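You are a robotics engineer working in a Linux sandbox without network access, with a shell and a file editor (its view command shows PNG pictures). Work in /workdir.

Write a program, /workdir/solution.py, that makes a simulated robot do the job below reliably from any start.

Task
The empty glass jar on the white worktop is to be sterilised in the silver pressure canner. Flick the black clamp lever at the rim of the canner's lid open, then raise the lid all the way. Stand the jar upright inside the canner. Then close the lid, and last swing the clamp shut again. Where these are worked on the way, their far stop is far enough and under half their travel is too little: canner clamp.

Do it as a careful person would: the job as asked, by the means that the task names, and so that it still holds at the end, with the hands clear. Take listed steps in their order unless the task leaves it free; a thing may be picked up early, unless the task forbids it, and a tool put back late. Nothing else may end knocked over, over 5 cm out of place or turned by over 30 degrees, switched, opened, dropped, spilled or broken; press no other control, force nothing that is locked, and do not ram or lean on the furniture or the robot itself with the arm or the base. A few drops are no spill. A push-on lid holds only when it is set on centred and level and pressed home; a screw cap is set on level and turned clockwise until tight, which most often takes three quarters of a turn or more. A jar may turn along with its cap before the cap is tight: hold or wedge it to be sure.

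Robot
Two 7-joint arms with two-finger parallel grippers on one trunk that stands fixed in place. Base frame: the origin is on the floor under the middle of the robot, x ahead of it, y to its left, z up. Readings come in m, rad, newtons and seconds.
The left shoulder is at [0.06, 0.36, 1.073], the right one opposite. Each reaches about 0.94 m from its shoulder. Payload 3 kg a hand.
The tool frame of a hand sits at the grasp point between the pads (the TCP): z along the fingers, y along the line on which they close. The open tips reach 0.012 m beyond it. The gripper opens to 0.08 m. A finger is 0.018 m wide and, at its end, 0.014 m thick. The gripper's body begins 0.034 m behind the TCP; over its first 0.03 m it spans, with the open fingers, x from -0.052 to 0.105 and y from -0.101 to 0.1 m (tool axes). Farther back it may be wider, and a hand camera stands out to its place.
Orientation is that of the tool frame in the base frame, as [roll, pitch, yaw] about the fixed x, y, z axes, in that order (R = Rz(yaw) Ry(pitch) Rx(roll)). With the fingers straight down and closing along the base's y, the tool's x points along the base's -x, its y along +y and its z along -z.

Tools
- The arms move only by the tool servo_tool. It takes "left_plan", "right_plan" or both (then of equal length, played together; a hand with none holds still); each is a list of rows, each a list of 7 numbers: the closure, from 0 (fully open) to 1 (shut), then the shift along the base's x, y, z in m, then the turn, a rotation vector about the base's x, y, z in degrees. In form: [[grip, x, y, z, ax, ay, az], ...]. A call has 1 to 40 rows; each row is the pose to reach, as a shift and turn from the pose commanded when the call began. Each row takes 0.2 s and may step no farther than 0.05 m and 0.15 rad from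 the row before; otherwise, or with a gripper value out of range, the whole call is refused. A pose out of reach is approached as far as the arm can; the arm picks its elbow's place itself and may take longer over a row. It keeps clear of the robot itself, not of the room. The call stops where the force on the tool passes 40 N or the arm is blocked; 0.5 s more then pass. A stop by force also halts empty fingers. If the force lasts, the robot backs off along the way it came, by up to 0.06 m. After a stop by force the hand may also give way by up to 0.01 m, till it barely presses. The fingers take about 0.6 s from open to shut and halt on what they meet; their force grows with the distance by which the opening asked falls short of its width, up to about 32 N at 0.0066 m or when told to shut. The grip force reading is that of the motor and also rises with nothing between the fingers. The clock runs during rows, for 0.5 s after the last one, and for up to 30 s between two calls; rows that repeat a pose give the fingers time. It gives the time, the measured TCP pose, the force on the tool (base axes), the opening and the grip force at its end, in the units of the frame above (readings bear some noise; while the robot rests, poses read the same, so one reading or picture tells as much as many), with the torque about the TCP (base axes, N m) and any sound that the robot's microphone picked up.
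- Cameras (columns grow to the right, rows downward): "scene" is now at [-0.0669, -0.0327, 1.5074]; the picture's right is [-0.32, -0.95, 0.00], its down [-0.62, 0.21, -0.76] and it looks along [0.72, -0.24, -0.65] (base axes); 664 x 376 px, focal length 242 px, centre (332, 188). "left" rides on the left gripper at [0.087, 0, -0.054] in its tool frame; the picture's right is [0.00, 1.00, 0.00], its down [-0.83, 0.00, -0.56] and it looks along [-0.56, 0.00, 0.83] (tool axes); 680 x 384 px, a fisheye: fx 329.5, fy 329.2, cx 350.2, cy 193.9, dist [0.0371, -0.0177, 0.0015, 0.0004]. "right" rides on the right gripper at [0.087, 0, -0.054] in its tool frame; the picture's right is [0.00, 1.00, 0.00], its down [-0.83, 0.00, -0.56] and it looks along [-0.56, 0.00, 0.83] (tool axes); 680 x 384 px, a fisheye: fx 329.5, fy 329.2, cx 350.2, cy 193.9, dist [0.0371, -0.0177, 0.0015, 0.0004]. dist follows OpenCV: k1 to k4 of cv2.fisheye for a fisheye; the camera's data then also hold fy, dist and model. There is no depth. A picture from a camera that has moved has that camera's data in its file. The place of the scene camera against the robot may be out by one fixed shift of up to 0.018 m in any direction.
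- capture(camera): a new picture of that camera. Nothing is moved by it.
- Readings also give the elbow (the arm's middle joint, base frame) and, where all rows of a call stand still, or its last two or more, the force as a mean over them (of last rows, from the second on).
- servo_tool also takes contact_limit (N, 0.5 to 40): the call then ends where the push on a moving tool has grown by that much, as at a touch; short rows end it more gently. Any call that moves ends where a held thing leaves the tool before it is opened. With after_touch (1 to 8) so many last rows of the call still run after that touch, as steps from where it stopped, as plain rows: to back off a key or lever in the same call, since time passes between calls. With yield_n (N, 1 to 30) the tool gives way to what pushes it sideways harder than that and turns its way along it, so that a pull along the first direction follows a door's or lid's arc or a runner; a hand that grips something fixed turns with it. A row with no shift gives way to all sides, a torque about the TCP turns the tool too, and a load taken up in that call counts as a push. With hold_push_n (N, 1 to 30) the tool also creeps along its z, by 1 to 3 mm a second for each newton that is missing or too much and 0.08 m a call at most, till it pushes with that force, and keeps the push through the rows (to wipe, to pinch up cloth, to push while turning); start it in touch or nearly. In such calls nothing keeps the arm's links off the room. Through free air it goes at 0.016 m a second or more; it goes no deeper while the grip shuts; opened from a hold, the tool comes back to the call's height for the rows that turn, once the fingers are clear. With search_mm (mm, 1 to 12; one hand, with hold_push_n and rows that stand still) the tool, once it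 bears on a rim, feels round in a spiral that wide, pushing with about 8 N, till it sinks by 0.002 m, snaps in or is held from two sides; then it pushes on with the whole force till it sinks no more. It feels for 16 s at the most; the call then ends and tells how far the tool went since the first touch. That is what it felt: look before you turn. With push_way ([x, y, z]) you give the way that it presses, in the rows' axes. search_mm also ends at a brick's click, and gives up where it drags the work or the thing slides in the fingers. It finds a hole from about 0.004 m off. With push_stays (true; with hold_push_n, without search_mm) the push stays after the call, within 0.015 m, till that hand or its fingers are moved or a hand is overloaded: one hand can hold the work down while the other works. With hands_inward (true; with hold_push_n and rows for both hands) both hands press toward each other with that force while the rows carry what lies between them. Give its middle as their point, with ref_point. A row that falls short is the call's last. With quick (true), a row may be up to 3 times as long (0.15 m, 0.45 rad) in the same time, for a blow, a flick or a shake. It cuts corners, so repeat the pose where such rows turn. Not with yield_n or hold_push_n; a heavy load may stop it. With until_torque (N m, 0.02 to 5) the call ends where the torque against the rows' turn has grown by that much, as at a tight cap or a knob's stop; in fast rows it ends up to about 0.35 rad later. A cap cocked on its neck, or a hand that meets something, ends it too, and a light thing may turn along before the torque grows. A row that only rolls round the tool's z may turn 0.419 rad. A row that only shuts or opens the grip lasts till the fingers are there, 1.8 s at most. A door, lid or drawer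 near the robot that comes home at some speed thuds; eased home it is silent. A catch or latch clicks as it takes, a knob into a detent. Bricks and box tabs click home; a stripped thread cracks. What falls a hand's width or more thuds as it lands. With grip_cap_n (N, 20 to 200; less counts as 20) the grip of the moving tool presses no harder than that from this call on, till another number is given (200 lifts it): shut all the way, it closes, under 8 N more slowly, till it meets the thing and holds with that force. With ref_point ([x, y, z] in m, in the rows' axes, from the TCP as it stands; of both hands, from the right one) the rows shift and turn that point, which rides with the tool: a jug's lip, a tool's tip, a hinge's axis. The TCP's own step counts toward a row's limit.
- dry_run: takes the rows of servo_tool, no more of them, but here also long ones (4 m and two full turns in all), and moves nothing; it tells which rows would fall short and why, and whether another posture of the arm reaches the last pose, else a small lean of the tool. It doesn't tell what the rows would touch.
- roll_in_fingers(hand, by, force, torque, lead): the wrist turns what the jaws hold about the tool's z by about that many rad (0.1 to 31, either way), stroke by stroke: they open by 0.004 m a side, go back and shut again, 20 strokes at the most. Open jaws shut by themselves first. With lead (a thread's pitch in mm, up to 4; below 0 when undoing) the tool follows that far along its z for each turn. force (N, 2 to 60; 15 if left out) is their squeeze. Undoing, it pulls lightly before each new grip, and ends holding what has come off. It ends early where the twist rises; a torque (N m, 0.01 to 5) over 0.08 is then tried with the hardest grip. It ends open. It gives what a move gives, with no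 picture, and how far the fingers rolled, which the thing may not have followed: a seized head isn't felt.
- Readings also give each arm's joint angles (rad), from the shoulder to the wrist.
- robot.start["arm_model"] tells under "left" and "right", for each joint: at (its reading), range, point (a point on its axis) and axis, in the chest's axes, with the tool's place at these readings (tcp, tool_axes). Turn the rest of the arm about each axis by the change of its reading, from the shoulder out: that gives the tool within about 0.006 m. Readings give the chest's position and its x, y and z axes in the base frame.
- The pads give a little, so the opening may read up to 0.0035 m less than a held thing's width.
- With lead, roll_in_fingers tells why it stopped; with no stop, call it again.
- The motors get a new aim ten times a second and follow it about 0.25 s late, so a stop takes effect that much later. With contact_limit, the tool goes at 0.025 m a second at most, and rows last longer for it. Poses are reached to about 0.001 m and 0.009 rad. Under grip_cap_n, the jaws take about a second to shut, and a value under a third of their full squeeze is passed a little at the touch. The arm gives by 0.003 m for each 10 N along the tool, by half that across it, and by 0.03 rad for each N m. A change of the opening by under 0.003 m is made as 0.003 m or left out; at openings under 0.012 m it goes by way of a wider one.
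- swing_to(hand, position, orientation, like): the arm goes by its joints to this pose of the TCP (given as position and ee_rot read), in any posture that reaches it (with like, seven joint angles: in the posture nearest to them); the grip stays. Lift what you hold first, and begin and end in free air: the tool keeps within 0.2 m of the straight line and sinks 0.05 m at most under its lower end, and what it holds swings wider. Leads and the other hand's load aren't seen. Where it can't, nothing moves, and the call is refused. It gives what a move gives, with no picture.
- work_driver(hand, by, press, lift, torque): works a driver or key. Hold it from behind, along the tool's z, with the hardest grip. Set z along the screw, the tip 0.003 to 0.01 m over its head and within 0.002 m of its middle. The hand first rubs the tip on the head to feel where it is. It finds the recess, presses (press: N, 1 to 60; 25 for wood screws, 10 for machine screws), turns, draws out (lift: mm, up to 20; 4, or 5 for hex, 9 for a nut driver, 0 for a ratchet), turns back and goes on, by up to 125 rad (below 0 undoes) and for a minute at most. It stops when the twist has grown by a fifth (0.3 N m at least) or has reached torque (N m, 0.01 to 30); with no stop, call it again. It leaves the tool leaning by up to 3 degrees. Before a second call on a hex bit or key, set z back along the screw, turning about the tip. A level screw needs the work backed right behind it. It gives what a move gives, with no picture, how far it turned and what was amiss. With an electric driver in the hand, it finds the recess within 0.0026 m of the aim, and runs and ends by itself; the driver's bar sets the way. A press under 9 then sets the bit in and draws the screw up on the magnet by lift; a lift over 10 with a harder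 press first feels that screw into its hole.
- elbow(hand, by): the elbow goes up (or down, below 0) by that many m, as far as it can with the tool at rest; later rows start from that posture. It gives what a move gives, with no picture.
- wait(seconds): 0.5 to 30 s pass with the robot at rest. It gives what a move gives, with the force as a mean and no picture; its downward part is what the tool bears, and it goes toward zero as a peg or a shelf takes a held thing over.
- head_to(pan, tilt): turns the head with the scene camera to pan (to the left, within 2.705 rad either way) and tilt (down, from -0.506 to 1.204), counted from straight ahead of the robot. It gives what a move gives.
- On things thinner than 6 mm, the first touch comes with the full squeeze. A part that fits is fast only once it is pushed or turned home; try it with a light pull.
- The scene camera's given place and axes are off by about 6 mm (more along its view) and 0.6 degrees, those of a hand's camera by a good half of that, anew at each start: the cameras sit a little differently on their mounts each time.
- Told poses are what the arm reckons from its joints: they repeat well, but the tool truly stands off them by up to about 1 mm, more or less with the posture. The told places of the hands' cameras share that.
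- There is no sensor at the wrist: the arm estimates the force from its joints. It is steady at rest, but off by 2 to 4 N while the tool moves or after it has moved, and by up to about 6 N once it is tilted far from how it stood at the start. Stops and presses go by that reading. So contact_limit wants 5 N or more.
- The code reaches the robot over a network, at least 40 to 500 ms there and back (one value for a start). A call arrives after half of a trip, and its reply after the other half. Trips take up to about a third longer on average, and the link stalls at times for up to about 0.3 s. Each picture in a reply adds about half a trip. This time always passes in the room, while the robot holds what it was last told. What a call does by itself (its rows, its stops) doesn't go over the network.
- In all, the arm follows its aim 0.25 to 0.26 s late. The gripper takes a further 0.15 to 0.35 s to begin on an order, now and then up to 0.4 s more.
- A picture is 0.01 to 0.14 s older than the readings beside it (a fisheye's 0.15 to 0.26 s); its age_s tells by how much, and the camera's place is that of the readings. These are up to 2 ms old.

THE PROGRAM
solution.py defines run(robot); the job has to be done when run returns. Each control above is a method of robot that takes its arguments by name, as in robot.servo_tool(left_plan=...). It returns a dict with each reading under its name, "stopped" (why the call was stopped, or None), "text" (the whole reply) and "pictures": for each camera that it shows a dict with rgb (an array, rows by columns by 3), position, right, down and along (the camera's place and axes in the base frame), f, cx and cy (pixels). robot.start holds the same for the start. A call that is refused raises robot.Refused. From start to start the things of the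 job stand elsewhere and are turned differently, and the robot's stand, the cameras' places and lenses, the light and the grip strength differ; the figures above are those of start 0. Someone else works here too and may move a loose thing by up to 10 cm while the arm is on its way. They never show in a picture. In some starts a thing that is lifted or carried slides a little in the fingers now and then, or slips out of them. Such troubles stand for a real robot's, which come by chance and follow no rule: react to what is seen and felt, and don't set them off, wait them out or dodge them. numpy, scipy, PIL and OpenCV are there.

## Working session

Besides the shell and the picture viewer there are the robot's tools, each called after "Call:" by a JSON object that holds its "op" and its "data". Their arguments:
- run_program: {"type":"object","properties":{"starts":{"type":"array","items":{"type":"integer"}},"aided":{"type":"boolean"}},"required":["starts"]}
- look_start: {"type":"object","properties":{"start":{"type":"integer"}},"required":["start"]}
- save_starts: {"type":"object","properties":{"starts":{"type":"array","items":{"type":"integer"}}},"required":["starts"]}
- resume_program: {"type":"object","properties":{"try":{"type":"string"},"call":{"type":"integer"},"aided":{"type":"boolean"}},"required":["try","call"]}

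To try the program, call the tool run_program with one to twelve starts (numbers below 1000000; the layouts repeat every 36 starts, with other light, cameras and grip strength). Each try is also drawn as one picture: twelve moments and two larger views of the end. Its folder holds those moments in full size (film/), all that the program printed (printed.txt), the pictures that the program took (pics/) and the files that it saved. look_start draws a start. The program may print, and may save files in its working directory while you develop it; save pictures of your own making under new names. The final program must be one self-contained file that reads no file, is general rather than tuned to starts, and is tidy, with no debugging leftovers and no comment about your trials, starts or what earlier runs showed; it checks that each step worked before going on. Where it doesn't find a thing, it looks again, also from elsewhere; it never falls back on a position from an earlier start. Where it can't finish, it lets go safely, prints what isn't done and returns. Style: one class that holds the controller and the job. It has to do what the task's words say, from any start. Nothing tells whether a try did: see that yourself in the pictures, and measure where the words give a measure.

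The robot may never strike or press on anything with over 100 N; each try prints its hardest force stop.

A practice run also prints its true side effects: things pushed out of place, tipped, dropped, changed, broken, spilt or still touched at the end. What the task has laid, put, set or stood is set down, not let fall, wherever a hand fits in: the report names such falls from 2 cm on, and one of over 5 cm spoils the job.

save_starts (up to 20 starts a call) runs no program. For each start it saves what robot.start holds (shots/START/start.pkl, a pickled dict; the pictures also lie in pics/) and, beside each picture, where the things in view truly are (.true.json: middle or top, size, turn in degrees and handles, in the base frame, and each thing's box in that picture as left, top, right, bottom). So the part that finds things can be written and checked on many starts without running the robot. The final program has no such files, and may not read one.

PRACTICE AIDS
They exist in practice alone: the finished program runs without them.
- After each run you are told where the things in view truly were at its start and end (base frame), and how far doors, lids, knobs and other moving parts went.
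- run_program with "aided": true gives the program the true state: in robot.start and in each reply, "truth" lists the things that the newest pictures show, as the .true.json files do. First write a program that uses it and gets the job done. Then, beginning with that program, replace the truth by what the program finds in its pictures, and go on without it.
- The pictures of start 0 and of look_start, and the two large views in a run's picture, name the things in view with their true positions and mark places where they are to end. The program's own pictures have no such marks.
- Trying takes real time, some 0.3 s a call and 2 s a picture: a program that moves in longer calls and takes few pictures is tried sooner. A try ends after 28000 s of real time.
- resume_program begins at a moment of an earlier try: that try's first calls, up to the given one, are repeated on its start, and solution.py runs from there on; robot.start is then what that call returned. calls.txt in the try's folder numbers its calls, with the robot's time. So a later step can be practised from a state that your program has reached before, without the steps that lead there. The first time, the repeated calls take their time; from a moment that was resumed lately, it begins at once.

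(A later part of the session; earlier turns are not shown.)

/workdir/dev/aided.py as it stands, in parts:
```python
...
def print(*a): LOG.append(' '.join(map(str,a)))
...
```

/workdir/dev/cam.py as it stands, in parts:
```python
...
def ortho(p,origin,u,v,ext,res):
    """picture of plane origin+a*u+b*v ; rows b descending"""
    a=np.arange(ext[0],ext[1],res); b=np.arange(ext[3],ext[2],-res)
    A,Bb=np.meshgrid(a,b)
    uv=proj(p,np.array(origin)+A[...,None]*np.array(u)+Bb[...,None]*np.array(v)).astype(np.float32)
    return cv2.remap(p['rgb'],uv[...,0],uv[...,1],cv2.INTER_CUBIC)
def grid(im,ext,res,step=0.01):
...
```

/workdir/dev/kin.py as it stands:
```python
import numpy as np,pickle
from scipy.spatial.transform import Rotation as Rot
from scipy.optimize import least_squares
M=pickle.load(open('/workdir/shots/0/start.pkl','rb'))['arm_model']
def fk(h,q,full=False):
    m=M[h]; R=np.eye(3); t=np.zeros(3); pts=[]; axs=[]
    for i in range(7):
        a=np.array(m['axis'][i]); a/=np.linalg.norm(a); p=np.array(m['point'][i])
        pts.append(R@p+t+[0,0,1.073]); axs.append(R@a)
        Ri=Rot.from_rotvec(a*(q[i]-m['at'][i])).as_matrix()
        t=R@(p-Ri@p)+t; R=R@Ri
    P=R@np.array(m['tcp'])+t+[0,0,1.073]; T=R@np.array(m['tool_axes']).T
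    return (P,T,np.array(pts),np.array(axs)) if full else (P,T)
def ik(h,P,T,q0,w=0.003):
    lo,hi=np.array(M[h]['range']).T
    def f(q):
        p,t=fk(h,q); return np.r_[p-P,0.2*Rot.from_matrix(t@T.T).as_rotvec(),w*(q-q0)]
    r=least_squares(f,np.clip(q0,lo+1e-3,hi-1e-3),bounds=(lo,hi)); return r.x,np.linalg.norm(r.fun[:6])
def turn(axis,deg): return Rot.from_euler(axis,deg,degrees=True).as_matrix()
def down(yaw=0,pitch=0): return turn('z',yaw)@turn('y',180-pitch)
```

View /tmp/m.png

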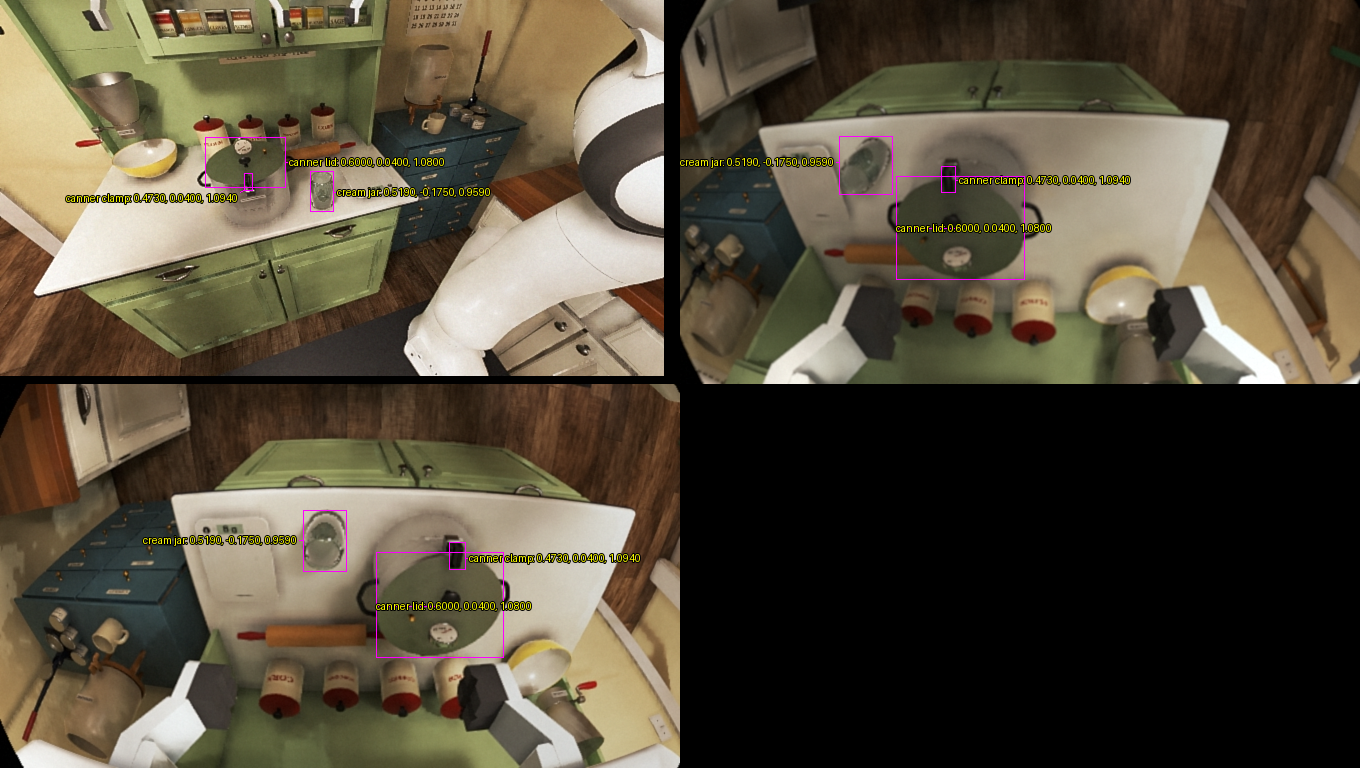

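```bash
cd /workdir; python - <<'E'
import pickle,numpy as np
np.set_printoptions(precision=3,suppress=True)
M=pickle.load(open('shots/0/start.pkl','rb'))['arm_model']
for h in M:
    print(h)
    for k,v in M[h].items(): print(' ',k,np.array(v).tolist() if not isinstance(v,str) else v)
E
grep -v "^   look" runs/009_start1/log.txt | cut -c1-260 | head -70
```

```text
left
  at [0.54734, -0.42097, 0.08517, 1.39015, 0.04189, 2.17067, 0.64856]
  range [[-2.86234, 2.86234], [-1.72788, 1.72788], [-2.86234, 2.86234], [0.10472, 3.03687], [-2.86234, 2.86234], [-0.57596, 3.12414], [-3.64774, 2.07694]]
  point [[0.06, 0.36, 0.0], [0.06, 0.36, 0.0], [-0.0503, 0.4272, 0.2884], [0.0102, 0.3822, 0.322], [0.2235, 0.2159, 0.6068], [0.2235, 0.2159, 0.6068], [0.2937, 0.1628, 0.4998]]
  axis [[0.0, 0.0, -1.0], [0.5204, 0.8539, 0.0], [0.3489, -0.2126, -0.9127], [0.5848, 0.8104, 0.0348], [-0.6577, 0.4989, -0.5644], [0.6042, 0.7968, 0.0002], [0.0, -0.0003, 1.0]]
  slides [False, False, False, False, False, False, False]
  tcp [0.2937, 0.1628, 0.3998]
  tool_axes [[-1.0, 0.0003, 0.0], [0.0003, 1.0, 0.0003], [0.0, 0.0003, -1.0]]
right
  at [0.52203, -0.34453, 0.14312, 1.34966, 0.05655, 2.13262, 0.68609]
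  range [[-2.86234, 2.86234], [-1.72788, 1.72788], [-2.86234, 2.86234], [0.10472, 3.03687], [-2.86234, 2.86234], [-0.57596, 3.12414], [-3.64774, 2.07694]]
  point [[0.06, -0.36, 0.0], [0.06, -0.36, 0.0], [-0.0325, -0.4132, 0.2974], [0.0283, -0.3647, 0.325], [0.2426, -0.1827, 0.5992], [0.2426, -0.1827, 0.5992], [0.3107, -0.127, 0.4922]]
  axis [[0.0, 0.0, 1.0], [-0.4987, 0.8668, 0.0], [-0.2927, -0.1684, 0.9413], [-0.6099, 0.791, -0.0481], [0.6543, 0.5369, 0.5325], [-0.6342, 0.7732, -0.0003], [0.0, -0.0005, -1.0]]
  slides [False, False, False, False, False, False, False]
  tcp [0.3107, -0.127, 0.3922]
  tool_axes [[-1.0, -0.0008, 0.0], [-0.0008, 1.0, -0.0005], [0.0, -0.0005, -1.0]]
survey     1.9 l [0.3799, 0.2702, 1.3604] err [-0.1  0.2  0.4] 0.0 F [0.2, 0.3, -2.0] T [-0.08, 0.21, -0.04] op 0.08 0.1 q [0.13, -0.58, 0.08, 1.87, 0.05, 1.85, 0.21]  
survey     4.5 r [0.3799, -0.2004, 1.33] err [-0.1 -0.4  0. ] 0.0 F [1.5, 1.0, 1.0] T [-0.03, 0.06, 0.05] op 0.08 0.0 q [0.55, -0.55, -0.06, 1.93, -0.03, 1.75, 0.5]  
park       6.9 r [0.3299, -0.4205, 1.3297] err [-0.1 -0.5 -0.3] 0.2 F [0.9, 0.1, 0.2] T [0.0, 0.21, -0.07] op 0.08 0.0 q [0.47, -0.86, -0.34, 2.06, -0.26, 1.9, 0.16]  
look       8.9 l [0.4448, 0.2569, 1.2195] err [-0.2 -0.1 -0.5] 0.0 F [-1.3, -0.4, -1.2] T [-0.07, 0.0, -0.13] op 0.08 0.1 q [0.13, -0.51, 0.1, 2.19, 0.05, 1.46, 0.21]  
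over wing  14.9 l [0.419, 0.2567, 1.1443] err [-0.  -0.3 -0.4] 0.3 F [-1.3, -0.5, -0.7] T [0.05, 0.05, -0.05] op 0.04 0.0 q [0.74, -0.63, -0.37, 2.44, -0.23, 1.31, -2.41]  
over wing  16.1 l [0.419, 0.2569, 1.1372] err [-0.  -0.1  0.2] 0.2 F [-1.8, 0.4, -0.3] T [-0.03, -0.07, 0.07] op 0.04 0.1 q [0.79, -0.65, -0.42, 2.45, -0.26, 1.3, -2.62]  
wing       18.1 l [0.4193, 0.2572, 1.1067] err [ 0.3  0.2 -0.3] 0.2 F [-1.0, 0.7, -0.3] T [-0.06, 0.01, 0.1] op 0.04 0.2 q [0.78, -0.63, -0.43, 2.52, -0.27, 1.22, -2.62]  
grip       19.8 l [0.4192, 0.2571, 1.1069] err [ 0.2  0.1 -0.1] 0.2 F [-1.3, 0.5, -0.3] T [-0.12, -0.1, 0.11] op 0.008 31.0 q [0.78, -0.63, -0.43, 2.52, -0.27, 1.22, -2.62]  
turn       25.0 l [0.4189, 0.2574, 1.1069] err [-0.1  0.4 -0.1] 0.9 F [-0.5, -0.2, 0.8] T [-0.15, 0.04, -0.6] op 0.0084 31.0 q [0.44, -0.58, -0.14, 2.53, -0.08, 1.19, -1.18]  
grip       26.6 l [0.4189, 0.2574, 1.1069] err [-0.1  0.4 -0.1] 0.1 F [-0.8, 0.4, -0.8] T [-0.12, 0.01, 0.0] op 0.0396 0.1 q [0.44, -0.58, -0.14, 2.53, -0.08, 1.19, -1.17]  
off wing   28.2 l [0.419, 0.2574, 1.1874] err [-0.   0.4  0.4] 0.3 F [-2.0, 0.4, -1.7] T [-0.11, -0.13, -0.22] op 0.0396 0.0 q [0.48, -0.6, -0.15, 2.34, -0.09, 1.39, -1.21]  
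look       32.0 l [0.4454, 0.2573, 1.2197] err [ 0.4  0.3 -0.3] 0.2 F [-0.9, 0.0, -2.1] T [-0.14, 0.0, -0.29] op 0.0796 0.1 q [0.14, -0.51, 0.09, 2.19, 0.04, 1.45, 0.22]  
over knob  33.8 l [0.5001, 0.2576, 1.1404] err [0.1 0.6 0.4] 0.2 F [-1.2, 0.0, -0.6] T [-0.05, -0.03, -0.03] op 0.0596 0.1 q [0.13, -0.33, 0.09, 2.24, 0.03, 1.23, 0.2]  
knob       36.0 l [0.5002, 0.2567, 1.1051] err [ 0.2 -0.3  0.1] 0.1 F [-1.9, 0.1, 0.8] T [-0.01, -0.05, -0.01] op 0.0596 0.1 q [0.13, -0.31, 0.09, 2.32, 0.03, 1.14, 0.2]  
grip       37.7 l [0.5001, 0.2568, 1.1048] err [ 0.1 -0.2 -0.2] 0.1 F [-2.3, 0.1, 0.5] T [0.01, -0.1, 0.02] op 0.0334 31.2 q [0.13, -0.31, 0.09, 2.32, 0.03, 1.14, 0.2]  
lid30      41.6 l [0.5394, 0.2571, 1.1875] err [ 1.   0.1 -1. ] 0.0 F [2.0, -1.9, -9.6] T [0.01, 0.08, -0.18] op 0.0334 30.6 q [0.12, -0.23, 0.09, 2.02, 0.02, 1.35, 0.2]  
side       47.9 r [0.5254, 0.0931, 1.1653] err [ 0.5 -0.9  0.2] 0.2 F [1.8, -2.8, 0.2] T [0.09, -0.39, 0.05] op 0.05 0.0 q [2.46, -1.5, -1.49, 2.22, -0.43, 0.04, -2.08]  
edge       49.6 r [0.525, 0.1627, 1.1654] err [ 0.1 -1.3  0.3] 0.2 F [1.1, -3.2, 1.6] T [-0.05, -0.54, 0.04] op 0.05 0.0 q [2.67, -1.46, -1.52, 2.06, -0.43, -0.02, -2.07]  
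grip       52.4 r [0.5252, 0.1627, 1.1645] err [ 0.3 -1.3 -0.6] 0.3 F [-1.9, -2.6, 1.5] T [0.04, -0.47, -0.24] op 0.0132 21.1 q [2.67, -1.46, -1.52, 2.06, -0.43, -0.02, -2.07]  
grip       54.5 r [0.5252, 0.1641, 1.1651] err [0.3 0.1 0. ] 0.3 F [0.6, -2.4, 1.7] T [-0.02, -0.51, -0.11] op 0.0192 0.1 q [2.67, -1.46, -1.52, 2.06, -0.42, -0.02, -2.07]  
grip       56.3 l [0.5382, 0.2573, 1.1887] err [-0.2  0.3  0.2] 0.2 F [-1.7, 1.7, 0.0] T [-0.19, -0.05, -0.16] op 0.0602 0.0 q [0.12, -0.23, 0.09, 2.02, 0.02, 1.35, 0.2]  
park       59.1 l [0.3303, 0.4399, 1.3296] err [ 0.3 -0.1 -0.4] 0.2 F [-0.6, 1.5, -0.5] T [-0.15, -0.06, -0.11] op 0.0602 0.0 q [0.01, -0.77, -0.15, 2.07, -0.11, 1.84, -0.13]  
!!lid96    64.2 r [0.6772, 0.1623, 1.2498] err [-19.1  -1.7   1.1] 5.9 F [0.8, -2.8, 1.2] T [-0.11, -0.33, 0.02] op 0.0192 0.2 q [2.86, -1.21, -1.56, 1.43, 0.22, 0.41, -1.42]   right hand out of reach, approached as far as the arm can: row 21 (row 21: joint 1 
!!lid100   65.1 r [0.6785, 0.1612, 1.2503] err [-32.8  -2.8   4.1] 10.4 F [-0.9, -2.2, 1.1] T [-0.02, -0.3, -0.16] op 0.0192 0.4 q [2.86, -1.21, -1.56, 1.43, 0.22, 0.42, -1.41]   right hand out of reach, approached as far as the arm can: row 1 (row 1: joint 1 
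grip       66.9 r [0.6785, 0.1611, 1.2503] err [ 0.  -0.1  0. ] 0.0 F [-0.2, -2.7, 1.4] T [-0.04, -0.31, -0.15] op 0.0502 0.1 q [2.86, -1.21, -1.56, 1.43, 0.22, 0.42, -1.41]  
leave      73.8 r [0.33, -0.4202, 1.3303] err [ 0.  -0.2  0.3] 0.3 F [1.2, -0.3, 1.3] T [0.12, 0.19, 0.0] op 0.0502 0.1 q [0.39, -0.84, -0.29, 2.07, -0.23, 1.88, 0.12]  
look       76.4 l [0.445, 0.2571, 1.22] err [-0.   0.1  0. ] 0.1 F [-1.8, 0.2, -0.4] T [-0.09, 0.02, -0.03] op 0.08 0.0 q [0.09, -0.51, 0.13, 2.19, 0.07, 1.46, 0.2]  
hand left 0.7872801280357584 0.7051950084905593
jar look   80.6 l [0.3643, -0.2181, 1.25] err [ 0.3 -0.1  0. ] 0.1 F [-0.9, 1.2, -2.0] T [-0.2, -0.04, 0.03] op 0.08 0.0 q [0.6, 0.44, 0.71, 1.1, -0.29, 1.69, 1.23]  
over jar   84.6 l [0.4641, -0.2183, 1.0601] err [ 0.1 -0.3  0.1] 0.3 F [-0.9, -0.1, -0.4] T [0.03, 0.08, 0.02] op 0.08 0.0 q [0.59, 0.56, 0.5, 1.37, -0.27, 1.27, 1.97]  
jar        87.7 l [0.4636, -0.2177, 1.0109] err [-0.4  0.3 -0.1] 0.3 F [-1.3, 0.0, -0.2] T [-0.02, 0.01, -0.04] op 0.08 0.1 q [0.57, 0.59, 0.51, 1.45, -0.3, 1.17, 2.0]  
grip       89.6 l [0.4638, -0.2183, 1.0158] err [-0.2 -0.3  4.8] 0.1 F [-1.1, -0.6, 7.7] T [0.09, 0.15, -0.07] op 0.0652 31.2 q [0.57, 0.59, 0.51, 1.44, -0.3, 1.18, 2.0]  
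lift       91.4 l [0.4639, -0.2179, 1.0401] err [-0.1  0.1  0.1] 0.1 F [-0.7, 0.7, -6.0] T [-0.11, 0.03, -0.22] op 0.0652 30.4 q [0.58, 0.58, 0.51, 1.41, -0.29, 1.24, 1.99]  
carry      97.8 l [0.549, 0.2572, 1.2054] err [0.  0.2 0.4] 0.1 F [-1.0, 0.2, -3.4] T [-0.06, -0.02, -0.07] op 0.065 30.1 q [0.07, -0.2, 0.13, 1.95, 0.02, 1.39, 1.06]  
lower      101.0 l [0.5492, 0.2569, 1.0546] err [ 0.2 -0.1 -0.4] 0.1 F [-0.1, 1.3, -4.6] T [-0.14, 0.15, -0.06] op 0.065 30.3 q [0.07, -0.12, 0.14, 2.26, 0.02, 1.01, 1.07]  
!!set      103.8 l [0.5498, 0.2571, 1.0258] err [ 0.8  0.1 25.8] 0.1 F [0.4, -0.6, -2.2] T [0.0, 0.18, -0.01] op 0.065 30.1 q [0.07, -0.09, 0.14, 2.29, 0.01, 0.93, 1.07] stopped in row 2 (left hand): the force on the tool changed by as much as was asked; the c
grip       105.3 l [0.5487, 0.2572, 1.026] err [-1.1  0.1  0.2] 0.0 F [0.4, -1.4, -0.3] T [0.17, 0.16, -0.03] op 0.08 0.0 q [0.07, -0.09, 0.14, 2.3, 0.01, 0.93, 1.07]  
up         106.9 l [0.5483, 0.2572, 1.0656] err [-0.7  0.2  0.6] 0.0 F [-2.0, 0.4, -0.7] T [-0.02, -0.09, -0.1] op 0.08 0.0 q [0.07, -0.14, 0.14, 2.24, 0.02, 1.03, 1.06]  
up         109.1 l [0.468, 0.2565, 1.1999] err [-1.  -0.5 -0.1] 0.2 F [-0.2, 0.4, -1.2] T [0.06, 0.03, -0.13] op 0.08 0.1 q [0.08, -0.45, 0.13, 2.19, 0.06, 1.39, 1.07]  
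look       111.7 l [0.4435, 0.2565, 1.2203] err [-0.5 -0.5  0.3] 0.3 F [-0.5, 0.5, -0.1] T [0.02, 0.17, -0.16] op 0.08 0.1 q [0.24, -0.5, 0.01, 2.19, 0.01, 1.46, 0.26]  
park       114.3 l [0.3294, 0.4392, 1.3303] err [-0.6 -0.8  0.3] 0.3 F [-1.3, -0.7, -0.5] T [0.03, -0.1, -0.1] op 0.08 0.1 q [0.15, -0.79, -0.23, 2.06, -0.16, 1.86, -0.05]  
side       121.4 r [0.7077, 0.1131, 1.247] err [ 0.4 -0.9  0.2] 0.3 F [-0.7, -2.2, 2.4] T [-0.24, -0.34, -0.26] op 0.0502 0.0 q [2.78, -1.16, -1.61, 1.41, 0.35, 0.52, -1.33]  
!!edge     122.6 r [0.7086, 0.1372, 1.2475] err [  1.3 -26.8   0.7] 0.3 F [2.5, -4.9, 3.7] T [-0.06, -0.47, -0.01] op 0.05 0.0 q [2.85, -1.23, -1.57, 1.34, 0.19, 0.51, -1.24]   right hand out of reach, approached as far as the arm can: row 2 (row 2: joint 1 at
grip       125.6 r [0.7087, 0.1382, 1.2486] err [0.1 1.  1.1] 0.7 F [3.4, -3.2, 4.9] T [0.09, -0.51, 0.02] op 0.0 0.0 q [2.85, -1.23, -1.57, 1.35, 0.2, 0.5, -1.24]  
grip       127.2 r [0.7085, 0.1381, 1.2483] err [-0.1  0.9  0.8] 0.6 F [2.8, -3.8, 5.0] T [0.06, -0.42, 0.01] op 0.006 0.1 q [2.85, -1.24, -1.57, 1.35, 0.2, 0.5, -1.24]  
!!lid30    128.2 r [0.7085, 0.1383, 1.2482] err [183.3 -25.7  81. ] 69.1 F [2.5, -5.6, 5.3] T [0.06, -0.4, 0.03] op 0.006 0.0 q [2.85, -1.24, -1.57, 1.34, 0.2, 0.5, -1.24]   right hand out of reach, approached as far as the arm can: row 1 (row 1: joint 1 at it
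over knob  131.2 l [0.5369, 0.2567, 1.2383] err [-0.5 -0.3 -0.2] 0.3 F [-0.7, 1.2, -1.3] T [-0.21, -0.01, 0.02] op 0.06 0.1 q [0.26, -0.22, -0.04, 1.89, -0.01, 1.48, 0.22]  
knob       134.4 l [0.5366, 0.2564, 1.1891] err [-0.8 -0.6  0.6] 0.3 F [-1.8, -0.5, 0.8] T [-0.03, -0.05, 0.06] op 0.06 0.1 q [0.25, -0.23, -0.04, 2.02, -0.01, 1.36, 0.22]  
grip       136.3 l [0.5364, 0.2572, 1.1886] err [-1.   0.2  0.1] 0.3 F [-0.9, -1.5, 1.2] T [0.09, 0.08, 0.02] op 0.0 22.1 q [0.25, -0.23, -0.04, 2.02, -0.01, 1.35, 0.22]  
grip       139.7 r [0.7084, 0.1391, 1.2483] err [-0.1  0.8  0.1] 0.1 F [0.5, -2.4, 2.0] T [0.02, -0.46, -0.16] op 0.0498 0.1 q [2.86, -1.23, -1.57, 1.34, 0.19, 0.5, -1.24]  
leave      147.9 r [0.3281, -0.4184, 1.3288] err [-1.9  1.6 -1.2] 0.5 F [2.0, 0.5, 1.1] T [0.03, 0.3, 0.0] op 0.0498 0.1 q [0.41, -0.84, -0.3, 2.07, -0.23, 1.89, 0.13]  
lid4       151.3 l [0.5002, 0.257, 1.1176] err [-1.3  0.   0.5] 0.3 F [-0.3, -1.5, 0.0] T [0.26, 0.06, -0.06] op 0.0 22.9 q [0.25, -0.32, -0.02, 2.29, -0.0, 1.18, 0.24]  
lid0       154.1 l [0.4978, 0.257, 1.1025] err [-0.7  0.   0.6] 0.3 F [0.7, -0.4, 0.3] T [0.11, 0.22, -0.11] op 0.0 22.1 q [0.25, -0.32, -0.02, 2.33, -0.0, 1.13, 0.24]  
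grip       155.7 l [0.498, 0.2571, 1.1023] err [-0.5  0.1  0.4] 0.3 F [0.4, -0.7, 0.1] T [0.12, 0.23, -0.11] op 0.0602 0.2 q [0.25, -0.32, -0.02, 2.33, -0.0, 1.13, 0.24]  
off knob   156.8 l [0.4975, 0.2572, 1.1524] err [-1.   0.2  0.5] 0.3 F [-0.6, 0.3, -0.7] T [-0.02, 0.13, -0.14] op 0.0602 0.0 q [0.25, -0.34, -0.02, 2.22, -0.0, 1.26, 0.24]  
look       158.6 l [0.4429, 0.2571, 1.2197] err [-1.1  0.1 -0.3] 0.3 F [-0.9, 0.6, -2.1] T [0.04, -0.05, -0.09] op 0.08 0.0 q [0.26, -0.51, 0.0, 2.19, 0.01, 1.46, 0.26]  
over wing  162.8 l [0.4183, 0.2562, 1.137] err [-0.7 -0.2  0. ] 0.2 F [-1.2, 0.7, 0.3] T [-0.14, 0.03, -0.04] op 0.04 0.1 q [0.58, -0.6, -0.25, 2.46, -0.15, 1.28, -1.14]  
wing       164.8 l [0.4185, 0.2563, 1.1067] err [-0.5 -0.1 -0.3] 0.2 F [-1.1, 0.6, 0.9] T [-0.2, -0.01, -0.07] op 0.04 0.0 q [0.58, -0.59, -0.26, 2.53, -0.15, 1.19, -1.14]  
grip       166.4 l [0.4186, 0.2563, 1.107] err [-0.4 -0.1  0. ] 0.2 F [-0.6, 0.4, 1.3] T [-0.18, -0.01, -0.06] op 0.008 31.2 q [0.58, -0.59, -0.26, 2.53, -0.15, 1.19, -1.14]  
turn       171.6 l [0.4187, 0.2562, 1.1069] err [-0.3 -0.2 -0.1] 0.8 F [-0.4, 0.1, -0.2] T [-0.06, 0.11, 0.74] op 0.0086 31.1 q [0.92, -0.68, -0.55, 2.52, -0.35, 1.24, -2.57]  
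grip       173.1 l [0.4187, 0.2562, 1.107] err [-0.3 -0.2  0. ] 0.2 F [-0.7, 1.0, -0.1] T [-0.16, 0.08, 0.14] op 0.0396 0.1 q [0.93, -0.68, -0.55, 2.52, -0.36, 1.24, -2.59]  
off wing   176.9 l [0.418, 0.2558, 1.1873] err [-1.  -0.6  0.3] 0.1 F [0.1, -0.4, -2.6] T [0.06, 0.04, -0.22] op 0.0396 0.1 q [0.57, -0.61, -0.22, 2.34, -0.13, 1.4, -1.15]  
look       180.7 l [0.4441, 0.2562, 1.22] err [-0.9 -0.5  0. ] 0.1 F [-1.1, -0.9, -1.0] T [0.12, -0.02, -0.17] op 0.0796 0.1 q [0.23, -0.51, 0.03, 2.19, 0.01, 1.46, 0.26]  
park       183.3 l [0.3294, 0.4402, 1.3305] err [-0.6  0.2  0.5] 0.4 F [-1.3, -1.1, -0.4] T [0.06, -0.07, -0.07] op 0.0796 0.0 q [0.14, -0.79, -0.22, 2.06, -0.16, 1.85, -0.06]  
```

```bash
cd /workdir; grep -v "^   look" runs/009_start4/log.txt | grep " r " | sed -e 's/F \[[^]]*\] T \[[^]]*\]//' | cut -c1-200 | head -70
```

```text
survey     4.0 r [0.3796, -0.2, 1.33] err [-0.4  0.   0. ] 0.2  op 0.08 0.0 q [0.51, -0.55, -0.03, 1.93, -0.02, 1.75, 0.48]  
park       6.1 r [0.3305, -0.4199, 1.3296] err [ 0.5  0.1 -0.4] 0.2  op 0.08 0.1 q [0.42, -0.84, -0.31, 2.07, -0.24, 1.88, 0.13]  
side       45.3 r [0.4758, -0.0152, 1.1651] err [ 0.2 -0.7  0. ] 0.1  op 0.05 0.0 q [2.07, -1.53, -1.43, 2.54, -0.32, 0.11, -2.16]  
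edge       46.8 r [0.4749, 0.0546, 1.165] err [ 0.  -0.9 -0.1] 0.2  op 0.05 0.0 q [2.3, -1.46, -1.46, 2.44, -0.33, -0.02, -2.14]  
grip       50.2 r [0.475, 0.0546, 1.1648] err [ 0.1 -0.9 -0.3] 0.2  op 0.0131 18.8 q [2.3, -1.47, -1.46, 2.44, -0.33, -0.03, -2.14]  
grip       51.9 r [0.4749, 0.056, 1.1658] err [0.  0.5 0.7] 0.1  op 0.0192 0.0 q [2.3, -1.46, -1.46, 2.44, -0.33, -0.03, -2.14]  
lid96      63.0 r [0.6463, 0.0576, 1.2486] err [ 0.1  0.4 -0.1] 0.1  op 0.0192 0.1 q [2.49, -1.25, -1.43, 1.8, 0.19, 0.4, -1.31]  
lid100     65.1 r [0.6601, 0.0583, 1.247] err [-1.2  0.9  0.8] 0.4  op 0.0196 1.2 q [2.52, -1.24, -1.45, 1.74, 0.22, 0.45, -1.24]  
grip       66.6 r [0.6614, 0.0578, 1.2464] err [0.1 0.4 0.2] 0.4  op 0.0496 0.1 q [2.52, -1.24, -1.45, 1.73, 0.22, 0.45, -1.24]  
leave      73.3 r [0.33, -0.4196, 1.3305] err [0.  0.4 0.5] 0.3  op 0.0496 0.0 q [0.44, -0.85, -0.32, 2.06, -0.25, 1.89, 0.15]  
jar look   81.3 r [0.4488, -0.1783, 1.2498] err [-0.2  0.7 -0.2] 0.1  op 0.0796 0.1 q [0.55, -0.4, -0.09, 2.03, -0.04, 1.51, 0.47]  
over jar   86.2 r [0.5626, -0.1791, 1.0597] err [-0.4 -0.1 -0.3] 0.3  op 0.0796 0.2 q [0.8, -0.03, -0.45, 2.13, -0.02, 1.04, -1.4]  
jar        89.1 r [0.5628, -0.1784, 1.0107] err [-0.2  0.6 -0.3] 0.3  op 0.0796 0.0 q [0.79, 0.04, -0.44, 2.19, 0.02, 0.92, -1.43]  
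grip       90.9 r [0.5627, -0.1786, 1.011] err [-0.3  0.4  0. ] 0.3  op 0.0726 41.1 q [0.79, 0.04, -0.44, 2.19, 0.02, 0.92, -1.43]  
lift       92.4 r [0.5629, -0.1791, 1.0396] err [-0.1 -0.1 -0.4] 0.4  op 0.0724 40.5 q [0.78, -0.0, -0.44, 2.15, -0.01, 0.99, -1.41]  
carry      97.7 r [0.4991, 0.1489, 1.2054] err [0.1 0.1 0.4] 0.2  op 0.0682 41.1 q [1.0, 0.41, -0.2, 1.17, 0.08, 1.57, -0.94]  
lower      100.7 r [0.4991, 0.1486, 1.055] err [ 0.1 -0.2  0. ] 0.2  op 0.0682 41.1 q [1.0, 0.4, -0.17, 1.57, 0.07, 1.18, -0.94]  
!!set      103.4 r [0.4993, 0.1495, 1.0232] err [ 0.3  0.7 23.2] 0.2  op 0.0682 41.0 q [1.03, 0.43, -0.2, 1.61, 0.09, 1.11, -0.96] stopped in row 2 (right hand): the force on the tool changed by as mu
grip       104.8 r [0.4994, 0.1495, 1.0233] err [0.1 0.  0.1] 0.0  op 0.08 0.0 q [1.03, 0.43, -0.2, 1.61, 0.09, 1.11, -0.96]  
up         106.5 r [0.4984, 0.1487, 1.0651] err [-0.6 -0.1  0.1] 0.0  op 0.08 0.0 q [1.02, 0.4, -0.2, 1.55, 0.08, 1.21, -0.95]  
up         108.5 r [0.4191, 0.1472, 1.1992] err [ 0.1 -0.8 -0.8] 0.2  op 0.08 0.1 q [1.08, 0.2, -0.14, 1.49, 0.03, 1.46, -0.83]  
park       112.9 r [0.3305, -0.4196, 1.3301] err [0.5 0.4 0.1] 0.3  op 0.08 0.0 q [0.53, -0.87, -0.35, 2.06, -0.28, 1.9, 0.2]  
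side       125.0 r [0.6591, 0.0054, 1.2477] err [ 0.3 -1.9  0.9] 0.2  op 0.05 0.0 q [2.39, -1.32, -1.39, 1.83, 0.1, 0.48, -1.18]  
edge       127.0 r [0.6582, 0.0561, 1.2465] err [-0.1 -1.2 -0.3] 0.2  op 0.05 0.0 q [2.52, -1.3, -1.42, 1.76, 0.09, 0.42, -1.18]  
grip       129.7 r [0.6578, 0.0564, 1.2468] err [-0.5 -0.9 -0. ] 0.3  op 0.0131 19.5 q [2.52, -1.3, -1.42, 1.76, 0.09, 0.42, -1.18]  
grip       131.0 r [0.6583, 0.0559, 1.2467] err [ 0.  -1.4 -0.1] 0.3  op 0.0192 0.1 q [2.52, -1.3, -1.42, 1.76, 0.09, 0.42, -1.18]  
lid30      136.3 r [0.4756, 0.0541, 1.167] err [-0.6 -1.4 -0.2] 0.1  op 0.0194 1.3 q [2.3, -1.49, -1.48, 2.42, -0.5, -0.01, -1.99]  
grip       145.8 r [0.4757, 0.0541, 1.1671] err [-0.5 -1.4 -0.1] 0.1  op 0.0503 0.1 q [2.3, -1.49, -1.48, 2.42, -0.5, -0.01, -1.99]  
leave      153.1 r [0.3303, -0.4206, 1.3299] err [ 0.3 -0.6 -0.1] 0.2  op 0.0503 0.0 q [0.5, -0.86, -0.34, 2.06, -0.27, 1.9, 0.18]  
```

```bash
cd /workdir/dev; cat > t4.py <<'E'
from kin import *
np.set_printoptions(precision=2,suppress=True,linewidth=200)
def path(q0,q1):
    out=[]
    for t in np.linspace(0,1,41):
        P,T,pts,_=fk('right',q0+(q1-q0)*t,True); out.append(np.r_[P,pts[4],pts[3]])
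    o=np.array(out); return o.min(0),o.max(0)
for P0,R0,q00 in [((0.33,-0.42,1.33),down(),[0.47,-0.86,-0.34,2.06,-0.26,1.9,0.16]),((0.45,-0.3,1.35),down(90),[0.5,-0.3,-0.2,1.8,0,1.7,-1.2]),((0.45,-0.15,1.35),down(90),[0.5,-0.2,0,1.6,0,1.7,-1.2]),((0.45,-0.2,1.3),down(90,0),[0.5,-0.2,0,1.6,0,1.7,-1.2])]:
    q0,e=ik('right',np.array(P0),R0,np.array(q00)); print('start',P0,q0,e)
    for P1,R1 in [((0.42,-0.25,1.27),down(90,90)),((0.42,-0.2,1.27),down(90,45)),((0.45,-0.2,1.3),down(90,60)),((0.42,-0.25,1.3),turn('y',-30)@down(90,90))]:
        q1,e=ik('right',np.array(P1),R1,np.array([-1.2,1.0,1.5,2.2,0,0.6,-1.8]))
        lo,hi=path(q0,q1)
        print('   to',P1,q1,round(e,4),'tcp',lo[:3],hi[:3],'wrist',lo[3:6],hi[3:6])
E
python t4.py
```

```text
start (0.33, -0.42, 1.33) [ 0.47 -0.85 -0.33  2.06 -0.26  1.89  0.17] 4.879463935797689e-07
   to (0.42, -0.25, 1.27) [-1.89  1.5   2.11  2.64  0.32  0.77 -1.31] 0.0001 tcp [ 0.33 -0.42  0.87] [ 0.44 -0.13  1.33] wrist [ 0.24 -0.46  1.05] [ 0.49 -0.28  1.54]
   to (0.42, -0.2, 1.27) [-1.86  1.05  2.37  2.37 -0.05  1.12 -0.92] 0.0001 tcp [ 0.33 -0.42  0.96] [ 0.45 -0.15  1.33] wrist [ 0.24 -0.43  1.17] [ 0.49 -0.23  1.54]
   to (0.45, -0.2, 1.3) [-1.79  1.1   2.28  2.34  0.09  0.99 -1.02] 0.0001 tcp [ 0.33 -0.42  0.95] [ 0.47 -0.13  1.33] wrist [ 0.24 -0.43  1.17] [ 0.5  -0.23  1.54]
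   to (0.42, -0.25, 1.3) [-1.79  1.59  2.14  2.6   0.16  0.74 -1.65] 0.0 tcp [ 0.33 -0.42  0.87] [ 0.45 -0.11  1.33] wrist [ 0.24 -0.46  1.05] [ 0.49 -0.27  1.54]
start (0.45, -0.3, 1.35) [ 0.48 -0.43 -0.22  1.77 -0.09  1.79 -1.32] 7.519588714215855e-06
   to (0.42, -0.25, 1.27) [-1.89  1.5   2.11  2.64  0.32  0.77 -1.31] 0.0001 tcp [ 0.42 -0.3   0.88] [ 0.52 -0.13  1.35] wrist [ 0.34 -0.46  1.06] [ 0.54 -0.25  1.56]
   to (0.42, -0.2, 1.27) [-1.86  1.05  2.37  2.37 -0.05  1.12 -0.92] 0.0001 tcp [ 0.42 -0.3   0.98] [ 0.51 -0.14  1.35] wrist [ 0.35 -0.38  1.19] [ 0.53 -0.21  1.56]
   to (0.45, -0.2, 1.3) [-1.79  1.1   2.28  2.34  0.09  0.99 -1.02] 0.0001 tcp [ 0.45 -0.3   0.97] [ 0.52 -0.12  1.35] wrist [ 0.36 -0.4   1.18] [ 0.53 -0.21  1.56]
   to (0.42, -0.25, 1.3) [-1.79  1.59  2.14  2.6   0.16  0.74 -1.65] 0.0 tcp [ 0.42 -0.3   0.88] [ 0.52 -0.1   1.35] wrist [ 0.34 -0.46  1.05] [ 0.54 -0.23  1.56]
start (0.45, -0.15, 1.35) [ 0.48 -0.27  0.01  1.64  0.    1.77 -1.08] 6.702387927575801e-06
   to (0.42, -0.25, 1.27) [-1.89  1.5   2.11  2.64  0.32  0.77 -1.31] 0.0001 tcp [ 0.42 -0.25  0.92] [ 0.52 -0.11  1.35] wrist [ 0.34 -0.46  1.08] [ 0.55 -0.15  1.56]
   to (0.42, -0.2, 1.27) [-1.86  1.05  2.37  2.37 -0.05  1.12 -0.92] 0.0001 tcp [ 0.42 -0.2   1.01] [ 0.5  -0.12  1.35] wrist [ 0.35 -0.38  1.21] [ 0.53 -0.13  1.56]
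   to (0.45, -0.2, 1.3) [-1.79  1.1   2.28  2.34  0.09  0.99 -1.02] 0.0001 tcp [ 0.45 -0.2   1.  ] [ 0.51 -0.1   1.35] wrist [ 0.37 -0.4   1.2 ] [ 0.53 -0.14  1.56]
   to (0.42, -0.25, 1.3) [-1.79  1.59  2.14  2.6   0.16  0.74 -1.65] 0.0 tcp [ 0.42 -0.25  0.91] [ 0.52 -0.08  1.35] wrist [ 0.34 -0.46  1.08] [ 0.54 -0.14  1.56]
start (0.45, -0.2, 1.3) [ 0.45 -0.39 -0.04  1.89 -0.02  1.64 -1.16] 2.5748543500214575e-05
   to (0.42, -0.25, 1.27) [-1.89  1.5   2.11  2.64  0.32  0.77 -1.31] 0.0001 tcp [ 0.41 -0.25  0.89] [ 0.5  -0.11  1.3 ] wrist [ 0.34 -0.46  1.06] [ 0.52 -0.19  1.51]
   to (0.42, -0.2, 1.27) [-1.86  1.05  2.37  2.37 -0.05  1.12 -0.92] 0.0001 tcp [ 0.42 -0.2   0.97] [ 0.49 -0.12  1.3 ] wrist [ 0.35 -0.38  1.18] [ 0.5  -0.16  1.51]
   to (0.45, -0.2, 1.3) [-1.79  1.1   2.28  2.34  0.09  0.99 -1.02] 0.0001 tcp [ 0.45 -0.2   0.97] [ 0.5 -0.1  1.3] wrist [ 0.37 -0.4   1.18] [ 0.51 -0.17  1.51]
   to (0.42, -0.25, 1.3) [-1.79  1.59  2.14  2.6   0.16  0.74 -1.65] 0.0 tcp [ 0.4  -0.25  0.88] [ 0.5  -0.08  1.3 ] wrist [ 0.34 -0.46  1.06] [ 0.51 -0.18  1.51]
```

```bash
cd /workdir; cat > dev/e5.py <<'E'
import numpy as np
from scipy.spatial.transform import Rotation
def turn(axis,deg): return Rotation.from_euler(axis,deg,degrees=True).as_matrix()
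def down(yaw=0,pitch=0): return turn('z',yaw)@turn('y',180-pitch)
def run(robot):
    def sw(p,R,like):
        try:
            d=robot.swing_to(hand='right',position=list(p),orientation=Rotation.from_matrix(R).as_euler('xyz').tolist(),like=like)
            print(d['t'],d['right_position'],d['right_joint angles'],d['right_elbow'],d['stopped'])
            return d
        except robot.Refused as e: print('refused',e)
    d=sw((0.33,-0.42,1.33),down(),[0.47,-0.86,-0.34,2.06,-0.26,1.9,0.16])
    print(d['text'])
    sw((0.42,-0.2,1.27),down(90,45),[-1.86,1.05,2.37,2.37,-0.05,1.12,-0.92])
    sw((0.33,-0.42,1.33),down(),[0.47,-0.86,-0.34,2.06,-0.26,1.9,0.16])
    sw((0.42,-0.25,1.27),down(90,90),[-1.89,1.5,2.11,2.64,0.32,0.77,-1.31])
    sw((0.33,-0.42,1.33),down(),[0.47,-0.86,-0.34,2.06,-0.26,1.9,0.16])
E
cp dev/e5.py solution.py
```

```text
(no output)
```

Call:
{"op": "run_program", "data": {"starts": [4], "aided": true}}

```text
start 4: the program ran to its end; ended at 26 s after 5 calls; force stops 0; side effects: none; picture: runs/010_start4/film.png
truly, at the start (base frame, m): canner clamp middle [0.372, 0.15, 1.094], turned to 0.0 degrees (shut 0.0, open 90.0); canner lid middle [0.499, 0.15, 1.08], turned to -0.0 degrees (shut 0.0, open 100.0); cream jar middle [0.563, -0.179, 0.959], turned -172.0 degrees; canner vent middle [0.494, 0.09, 1.1], turned to -0.0 degrees (shut 0.0, open 50.0); baking dresser left door middle [0.739, 0.104, 1.631], turned to 0.0 degrees (shut 0.0, open 105.0)
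truly, at the end (base frame, m): canner clamp middle [0.372, 0.15, 1.094], turned to 0.0 degrees (shut 0.0, open 90.0); canner lid middle [0.499, 0.15, 1.08], turned to -0.0 degrees (shut 0.0, open 100.0); cream jar middle [0.563, -0.179, 0.959], turned -172.0 degrees; canner vent middle [0.494, 0.09, 1.1], turned to -0.0 degrees (shut 0.0, open 50.0); kitchen scale tare button middle [0.464, -0.385, 0.919], slid to -0.0 (shut 0.0, open 0.002); baking dresser left door middle [0.739, 0.104, 1.631], turned to 0.0 degrees (shut 0.0, open 105.0)
truly, parts that move: canner clamp turns from 0 (shut) to 90 (open) degrees: 0 at the start, 0 to 0 on the way, 0 at the end; canner lid turns from 0 (shut) to 100 (open) degrees: -0 at the start, -0 to -0 on the way, -0 at the end; canner vent turns from 0 (shut) to 50 (open) degrees: -0 at the start, -0 to -0 on the way, -0 at the end; baking dresser left door turns from 0 (shut) to 105 (open) degrees: 0 at the start, 0 to 0 on the way, 0 at the end; kitchen scale tare button slides from 0 (shut) to 2 (open) mm: -0 at the start, -0 to -0 on the way, -0 at the end
2.0 [0.3299, -0.4202, 1.33] [0.426, -0.845, -0.314, 2.066, -0.243, 1.885, 0.141] [-0.097, -0.459, 1.342] None
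t: 2.0
left_position: [0.3538, 0.2087, 1.4458]
left_ee_rot: [-3.142, -0.004, -3.142]
left_contact_force: [-0.4, 0.6, -0.4]
left_wrist_torque: [-0.01, -0.05, 0.04]
left_opening: 0.08
left_grip_force: 0.0
left_joint angles: [0.248, -0.424, 0.133, 1.484, 0.065, 2.082, 0.401]
left_elbow: [0.0038, 0.363, 1.3951]
right_position: [0.3299, -0.4202, 1.33]
right_ee_rot: [3.14, 0.002, 3.138]
right_contact_force: [1.2, -3.3, 0.6]
right_wrist_torque: [0.02, 0.03, 0.07]
right_opening: 0.08
right_grip_force: 0.1
right_joint angles: [0.426, -0.845, -0.314, 2.066, -0.243, 1.885, 0.141]
right_elbow: [-0.097, -0.459, 1.342]
chest position: [-0.0001, -0.0, 1.0728]
chest axes: [[1.0, -0.0001, 0.0], [0.0001, 1.0, 0.0], [0.0, 0.0, 1.0]]
head pan, tilt: [-0.042, 0.541]
7.3 [0.4197, -0.2007, 1.2699] [-1.831, 1.08, 2.361, 2.367, -0.098, 1.126, -0.876] [0.0521, -0.6181, 1.274] None
12.7 [0.3299, -0.4196, 1.3301] [0.429, -0.843, -0.314, 2.065, -0.243, 1.888, 0.136] [-0.0958, -0.4601, 1.342] None
19.5 [0.4201, -0.2504, 1.2702] [-2.431, 0.831, 2.374, 2.552, 1.089, 1.281, -1.85] [-0.0489, -0.53, 1.33] None
25.5 [0.3302, -0.4201, 1.3299] [0.431, -0.843, -0.316, 2.065, -0.246, 1.888, 0.14] [-0.0961, -0.4603, 1.3419] None
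```

View /workdir/runs/010_start4/film.png

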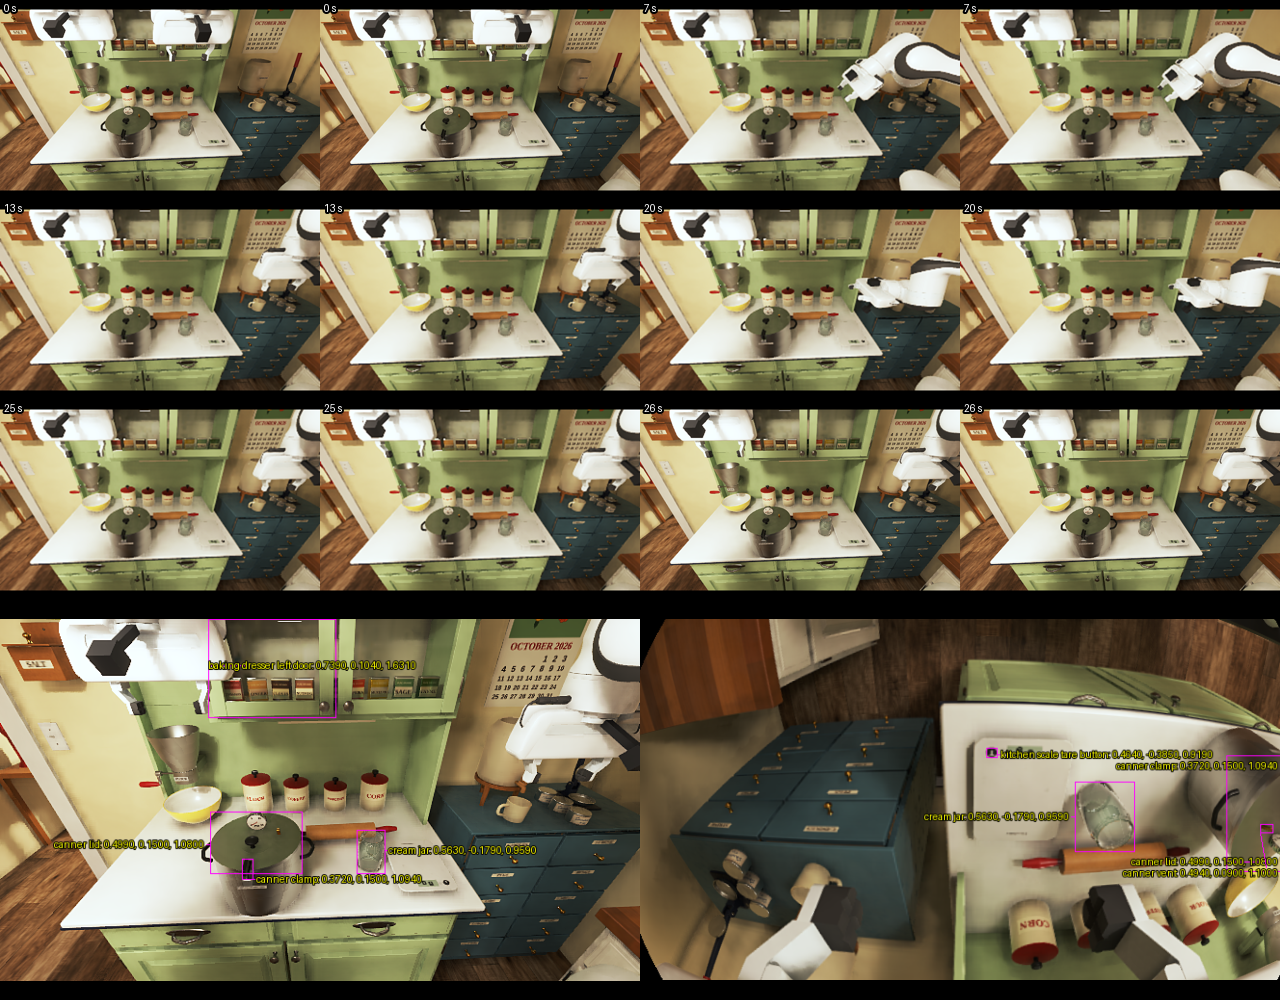

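```bash
cd /workdir/dev; cp aided.py ../solution.py; cat > t5.py <<'E'
from cam import *
from scipy.spatial.transform import Rotation
import sys
tiles=[]
for s in range(0,12):
    st=pickle.load(open(f'../shots/{s}/start.pkl','rb'))
    h='left' if s%2 else 'right'
    p=dict(st['pictures'][h]); 
    R=Rotation.from_euler('xyz',st[h+'_ee_rot']).as_matrix(); t=np.array(st[h+'_position'])
    q={k:p[k] for k in p}
    q['position']=R.T@(np.array(p['position'])-t)
    for k in ('right','down','along'): q[k]=R.T@np.array(p[k])
    print(s,h,np.round(q['position'],4),np.round(q['right'],3),np.round(q['down'],3),np.round(q['along'],3),p['f'],p['fy'],p['cx'],p['cy'],p['dist'],st[h+'_opening'])
    ext=(-0.085,0.085,-0.045,0.025)
    im=ortho(q,(0.009,0,0),(0,1,0),(0,0,1),ext,0.00025)
    tiles.append(grid(im,ext,0.00025))
W=np.vstack([np.hstack(tiles[i:i+2]) for i in range(0,12,2)])
Image.fromarray(W).save('/tmp/m.png'); print(W.shape)
E
python t5.py
```

```text
0 right [ 0.087   0.0005 -0.0522] [-0.001  1.     0.001] [-0.827  0.    -0.563] [-0.563 -0.002  0.827] 329.5 329.2 350.2 193.9 [ 0.0371 -0.0177  0.0015  0.0004] 0.0801
1 left [ 0.0869 -0.0002 -0.0532] [0.    1.    0.001] [-0.828  0.001 -0.561] [-0.561 -0.001  0.828] 329.5 329.2 350.2 193.9 [ 0.0371 -0.0177  0.0015  0.0004] 0.08
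2 right [ 0.0862 -0.0007 -0.053 ] [-0.  1.  0.] [-0.828  0.    -0.561] [-0.561 -0.001  0.828] 329.5 329.2 350.2 193.9 [ 0.0371 -0.0177  0.0015  0.0004] 0.0799
3 left [ 0.0866  0.0007 -0.0529] [-0.002  1.    -0.001] [-0.827 -0.002 -0.562] [-0.562 -0.     0.827] 329.5 329.2 350.2 193.9 [ 0.0371 -0.0177  0.0015  0.0004] 0.0799
4 right [ 0.0866  0.0004 -0.0527] [0.001 1.    0.   ] [-0.827  0.001 -0.562] [-0.562  0.001  0.827] 329.5 329.2 350.2 193.9 [ 0.0371 -0.0177  0.0015  0.0004] 0.08
5 left [ 0.087  -0.0005 -0.0529] [-0.002  1.     0.001] [-0.826 -0.001 -0.564] [-0.564 -0.001  0.826] 329.5 329.2 350.2 193.9 [ 0.0371 -0.0177  0.0015  0.0004] 0.0802
6 right [ 0.0869 -0.0005 -0.0529] [0.    1.    0.001] [-0.827  0.001 -0.562] [-0.562 -0.     0.827] 329.5 329.2 350.2 193.9 [ 0.0371 -0.0177  0.0015  0.0004] 0.0802
7 left [ 0.0859 -0.0002 -0.0532] [-0.     1.    -0.001] [-0.828 -0.001 -0.561] [-0.561  0.001  0.828] 329.5 329.2 350.2 193.9 [ 0.0371 -0.0177  0.0015  0.0004] 0.08
8 right [ 0.0857 -0.0003 -0.0526] [ 0.     1.    -0.001] [-0.828 -0.    -0.561] [-0.561  0.001  0.828] 329.5 329.2 350.2 193.9 [ 0.0371 -0.0177  0.0015  0.0004] 0.0799
9 left [ 0.0861  0.0003 -0.0527] [-0.001  1.    -0.002] [-0.827 -0.002 -0.562] [-0.562  0.002  0.827] 329.5 329.2 350.2 193.9 [ 0.0371 -0.0177  0.0015  0.0004] 0.0799
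10 right [ 0.0863  0.0008 -0.0524] [0.002 1.    0.   ] [-0.826  0.002 -0.564] [-0.564  0.001  0.826] 329.5 329.2 350.2 193.9 [ 0.0371 -0.0177  0.0015  0.0004] 0.0799
11 left [ 0.0871 -0.     -0.0529] [ 0.001  1.    -0.   ] [-0.828  0.001 -0.561] [-0.561  0.001  0.828] 329.5 329.2 350.2 193.9 [ 0.0371 -0.0177  0.0015  0.0004] 0.0799
(1680, 1360, 3)
```

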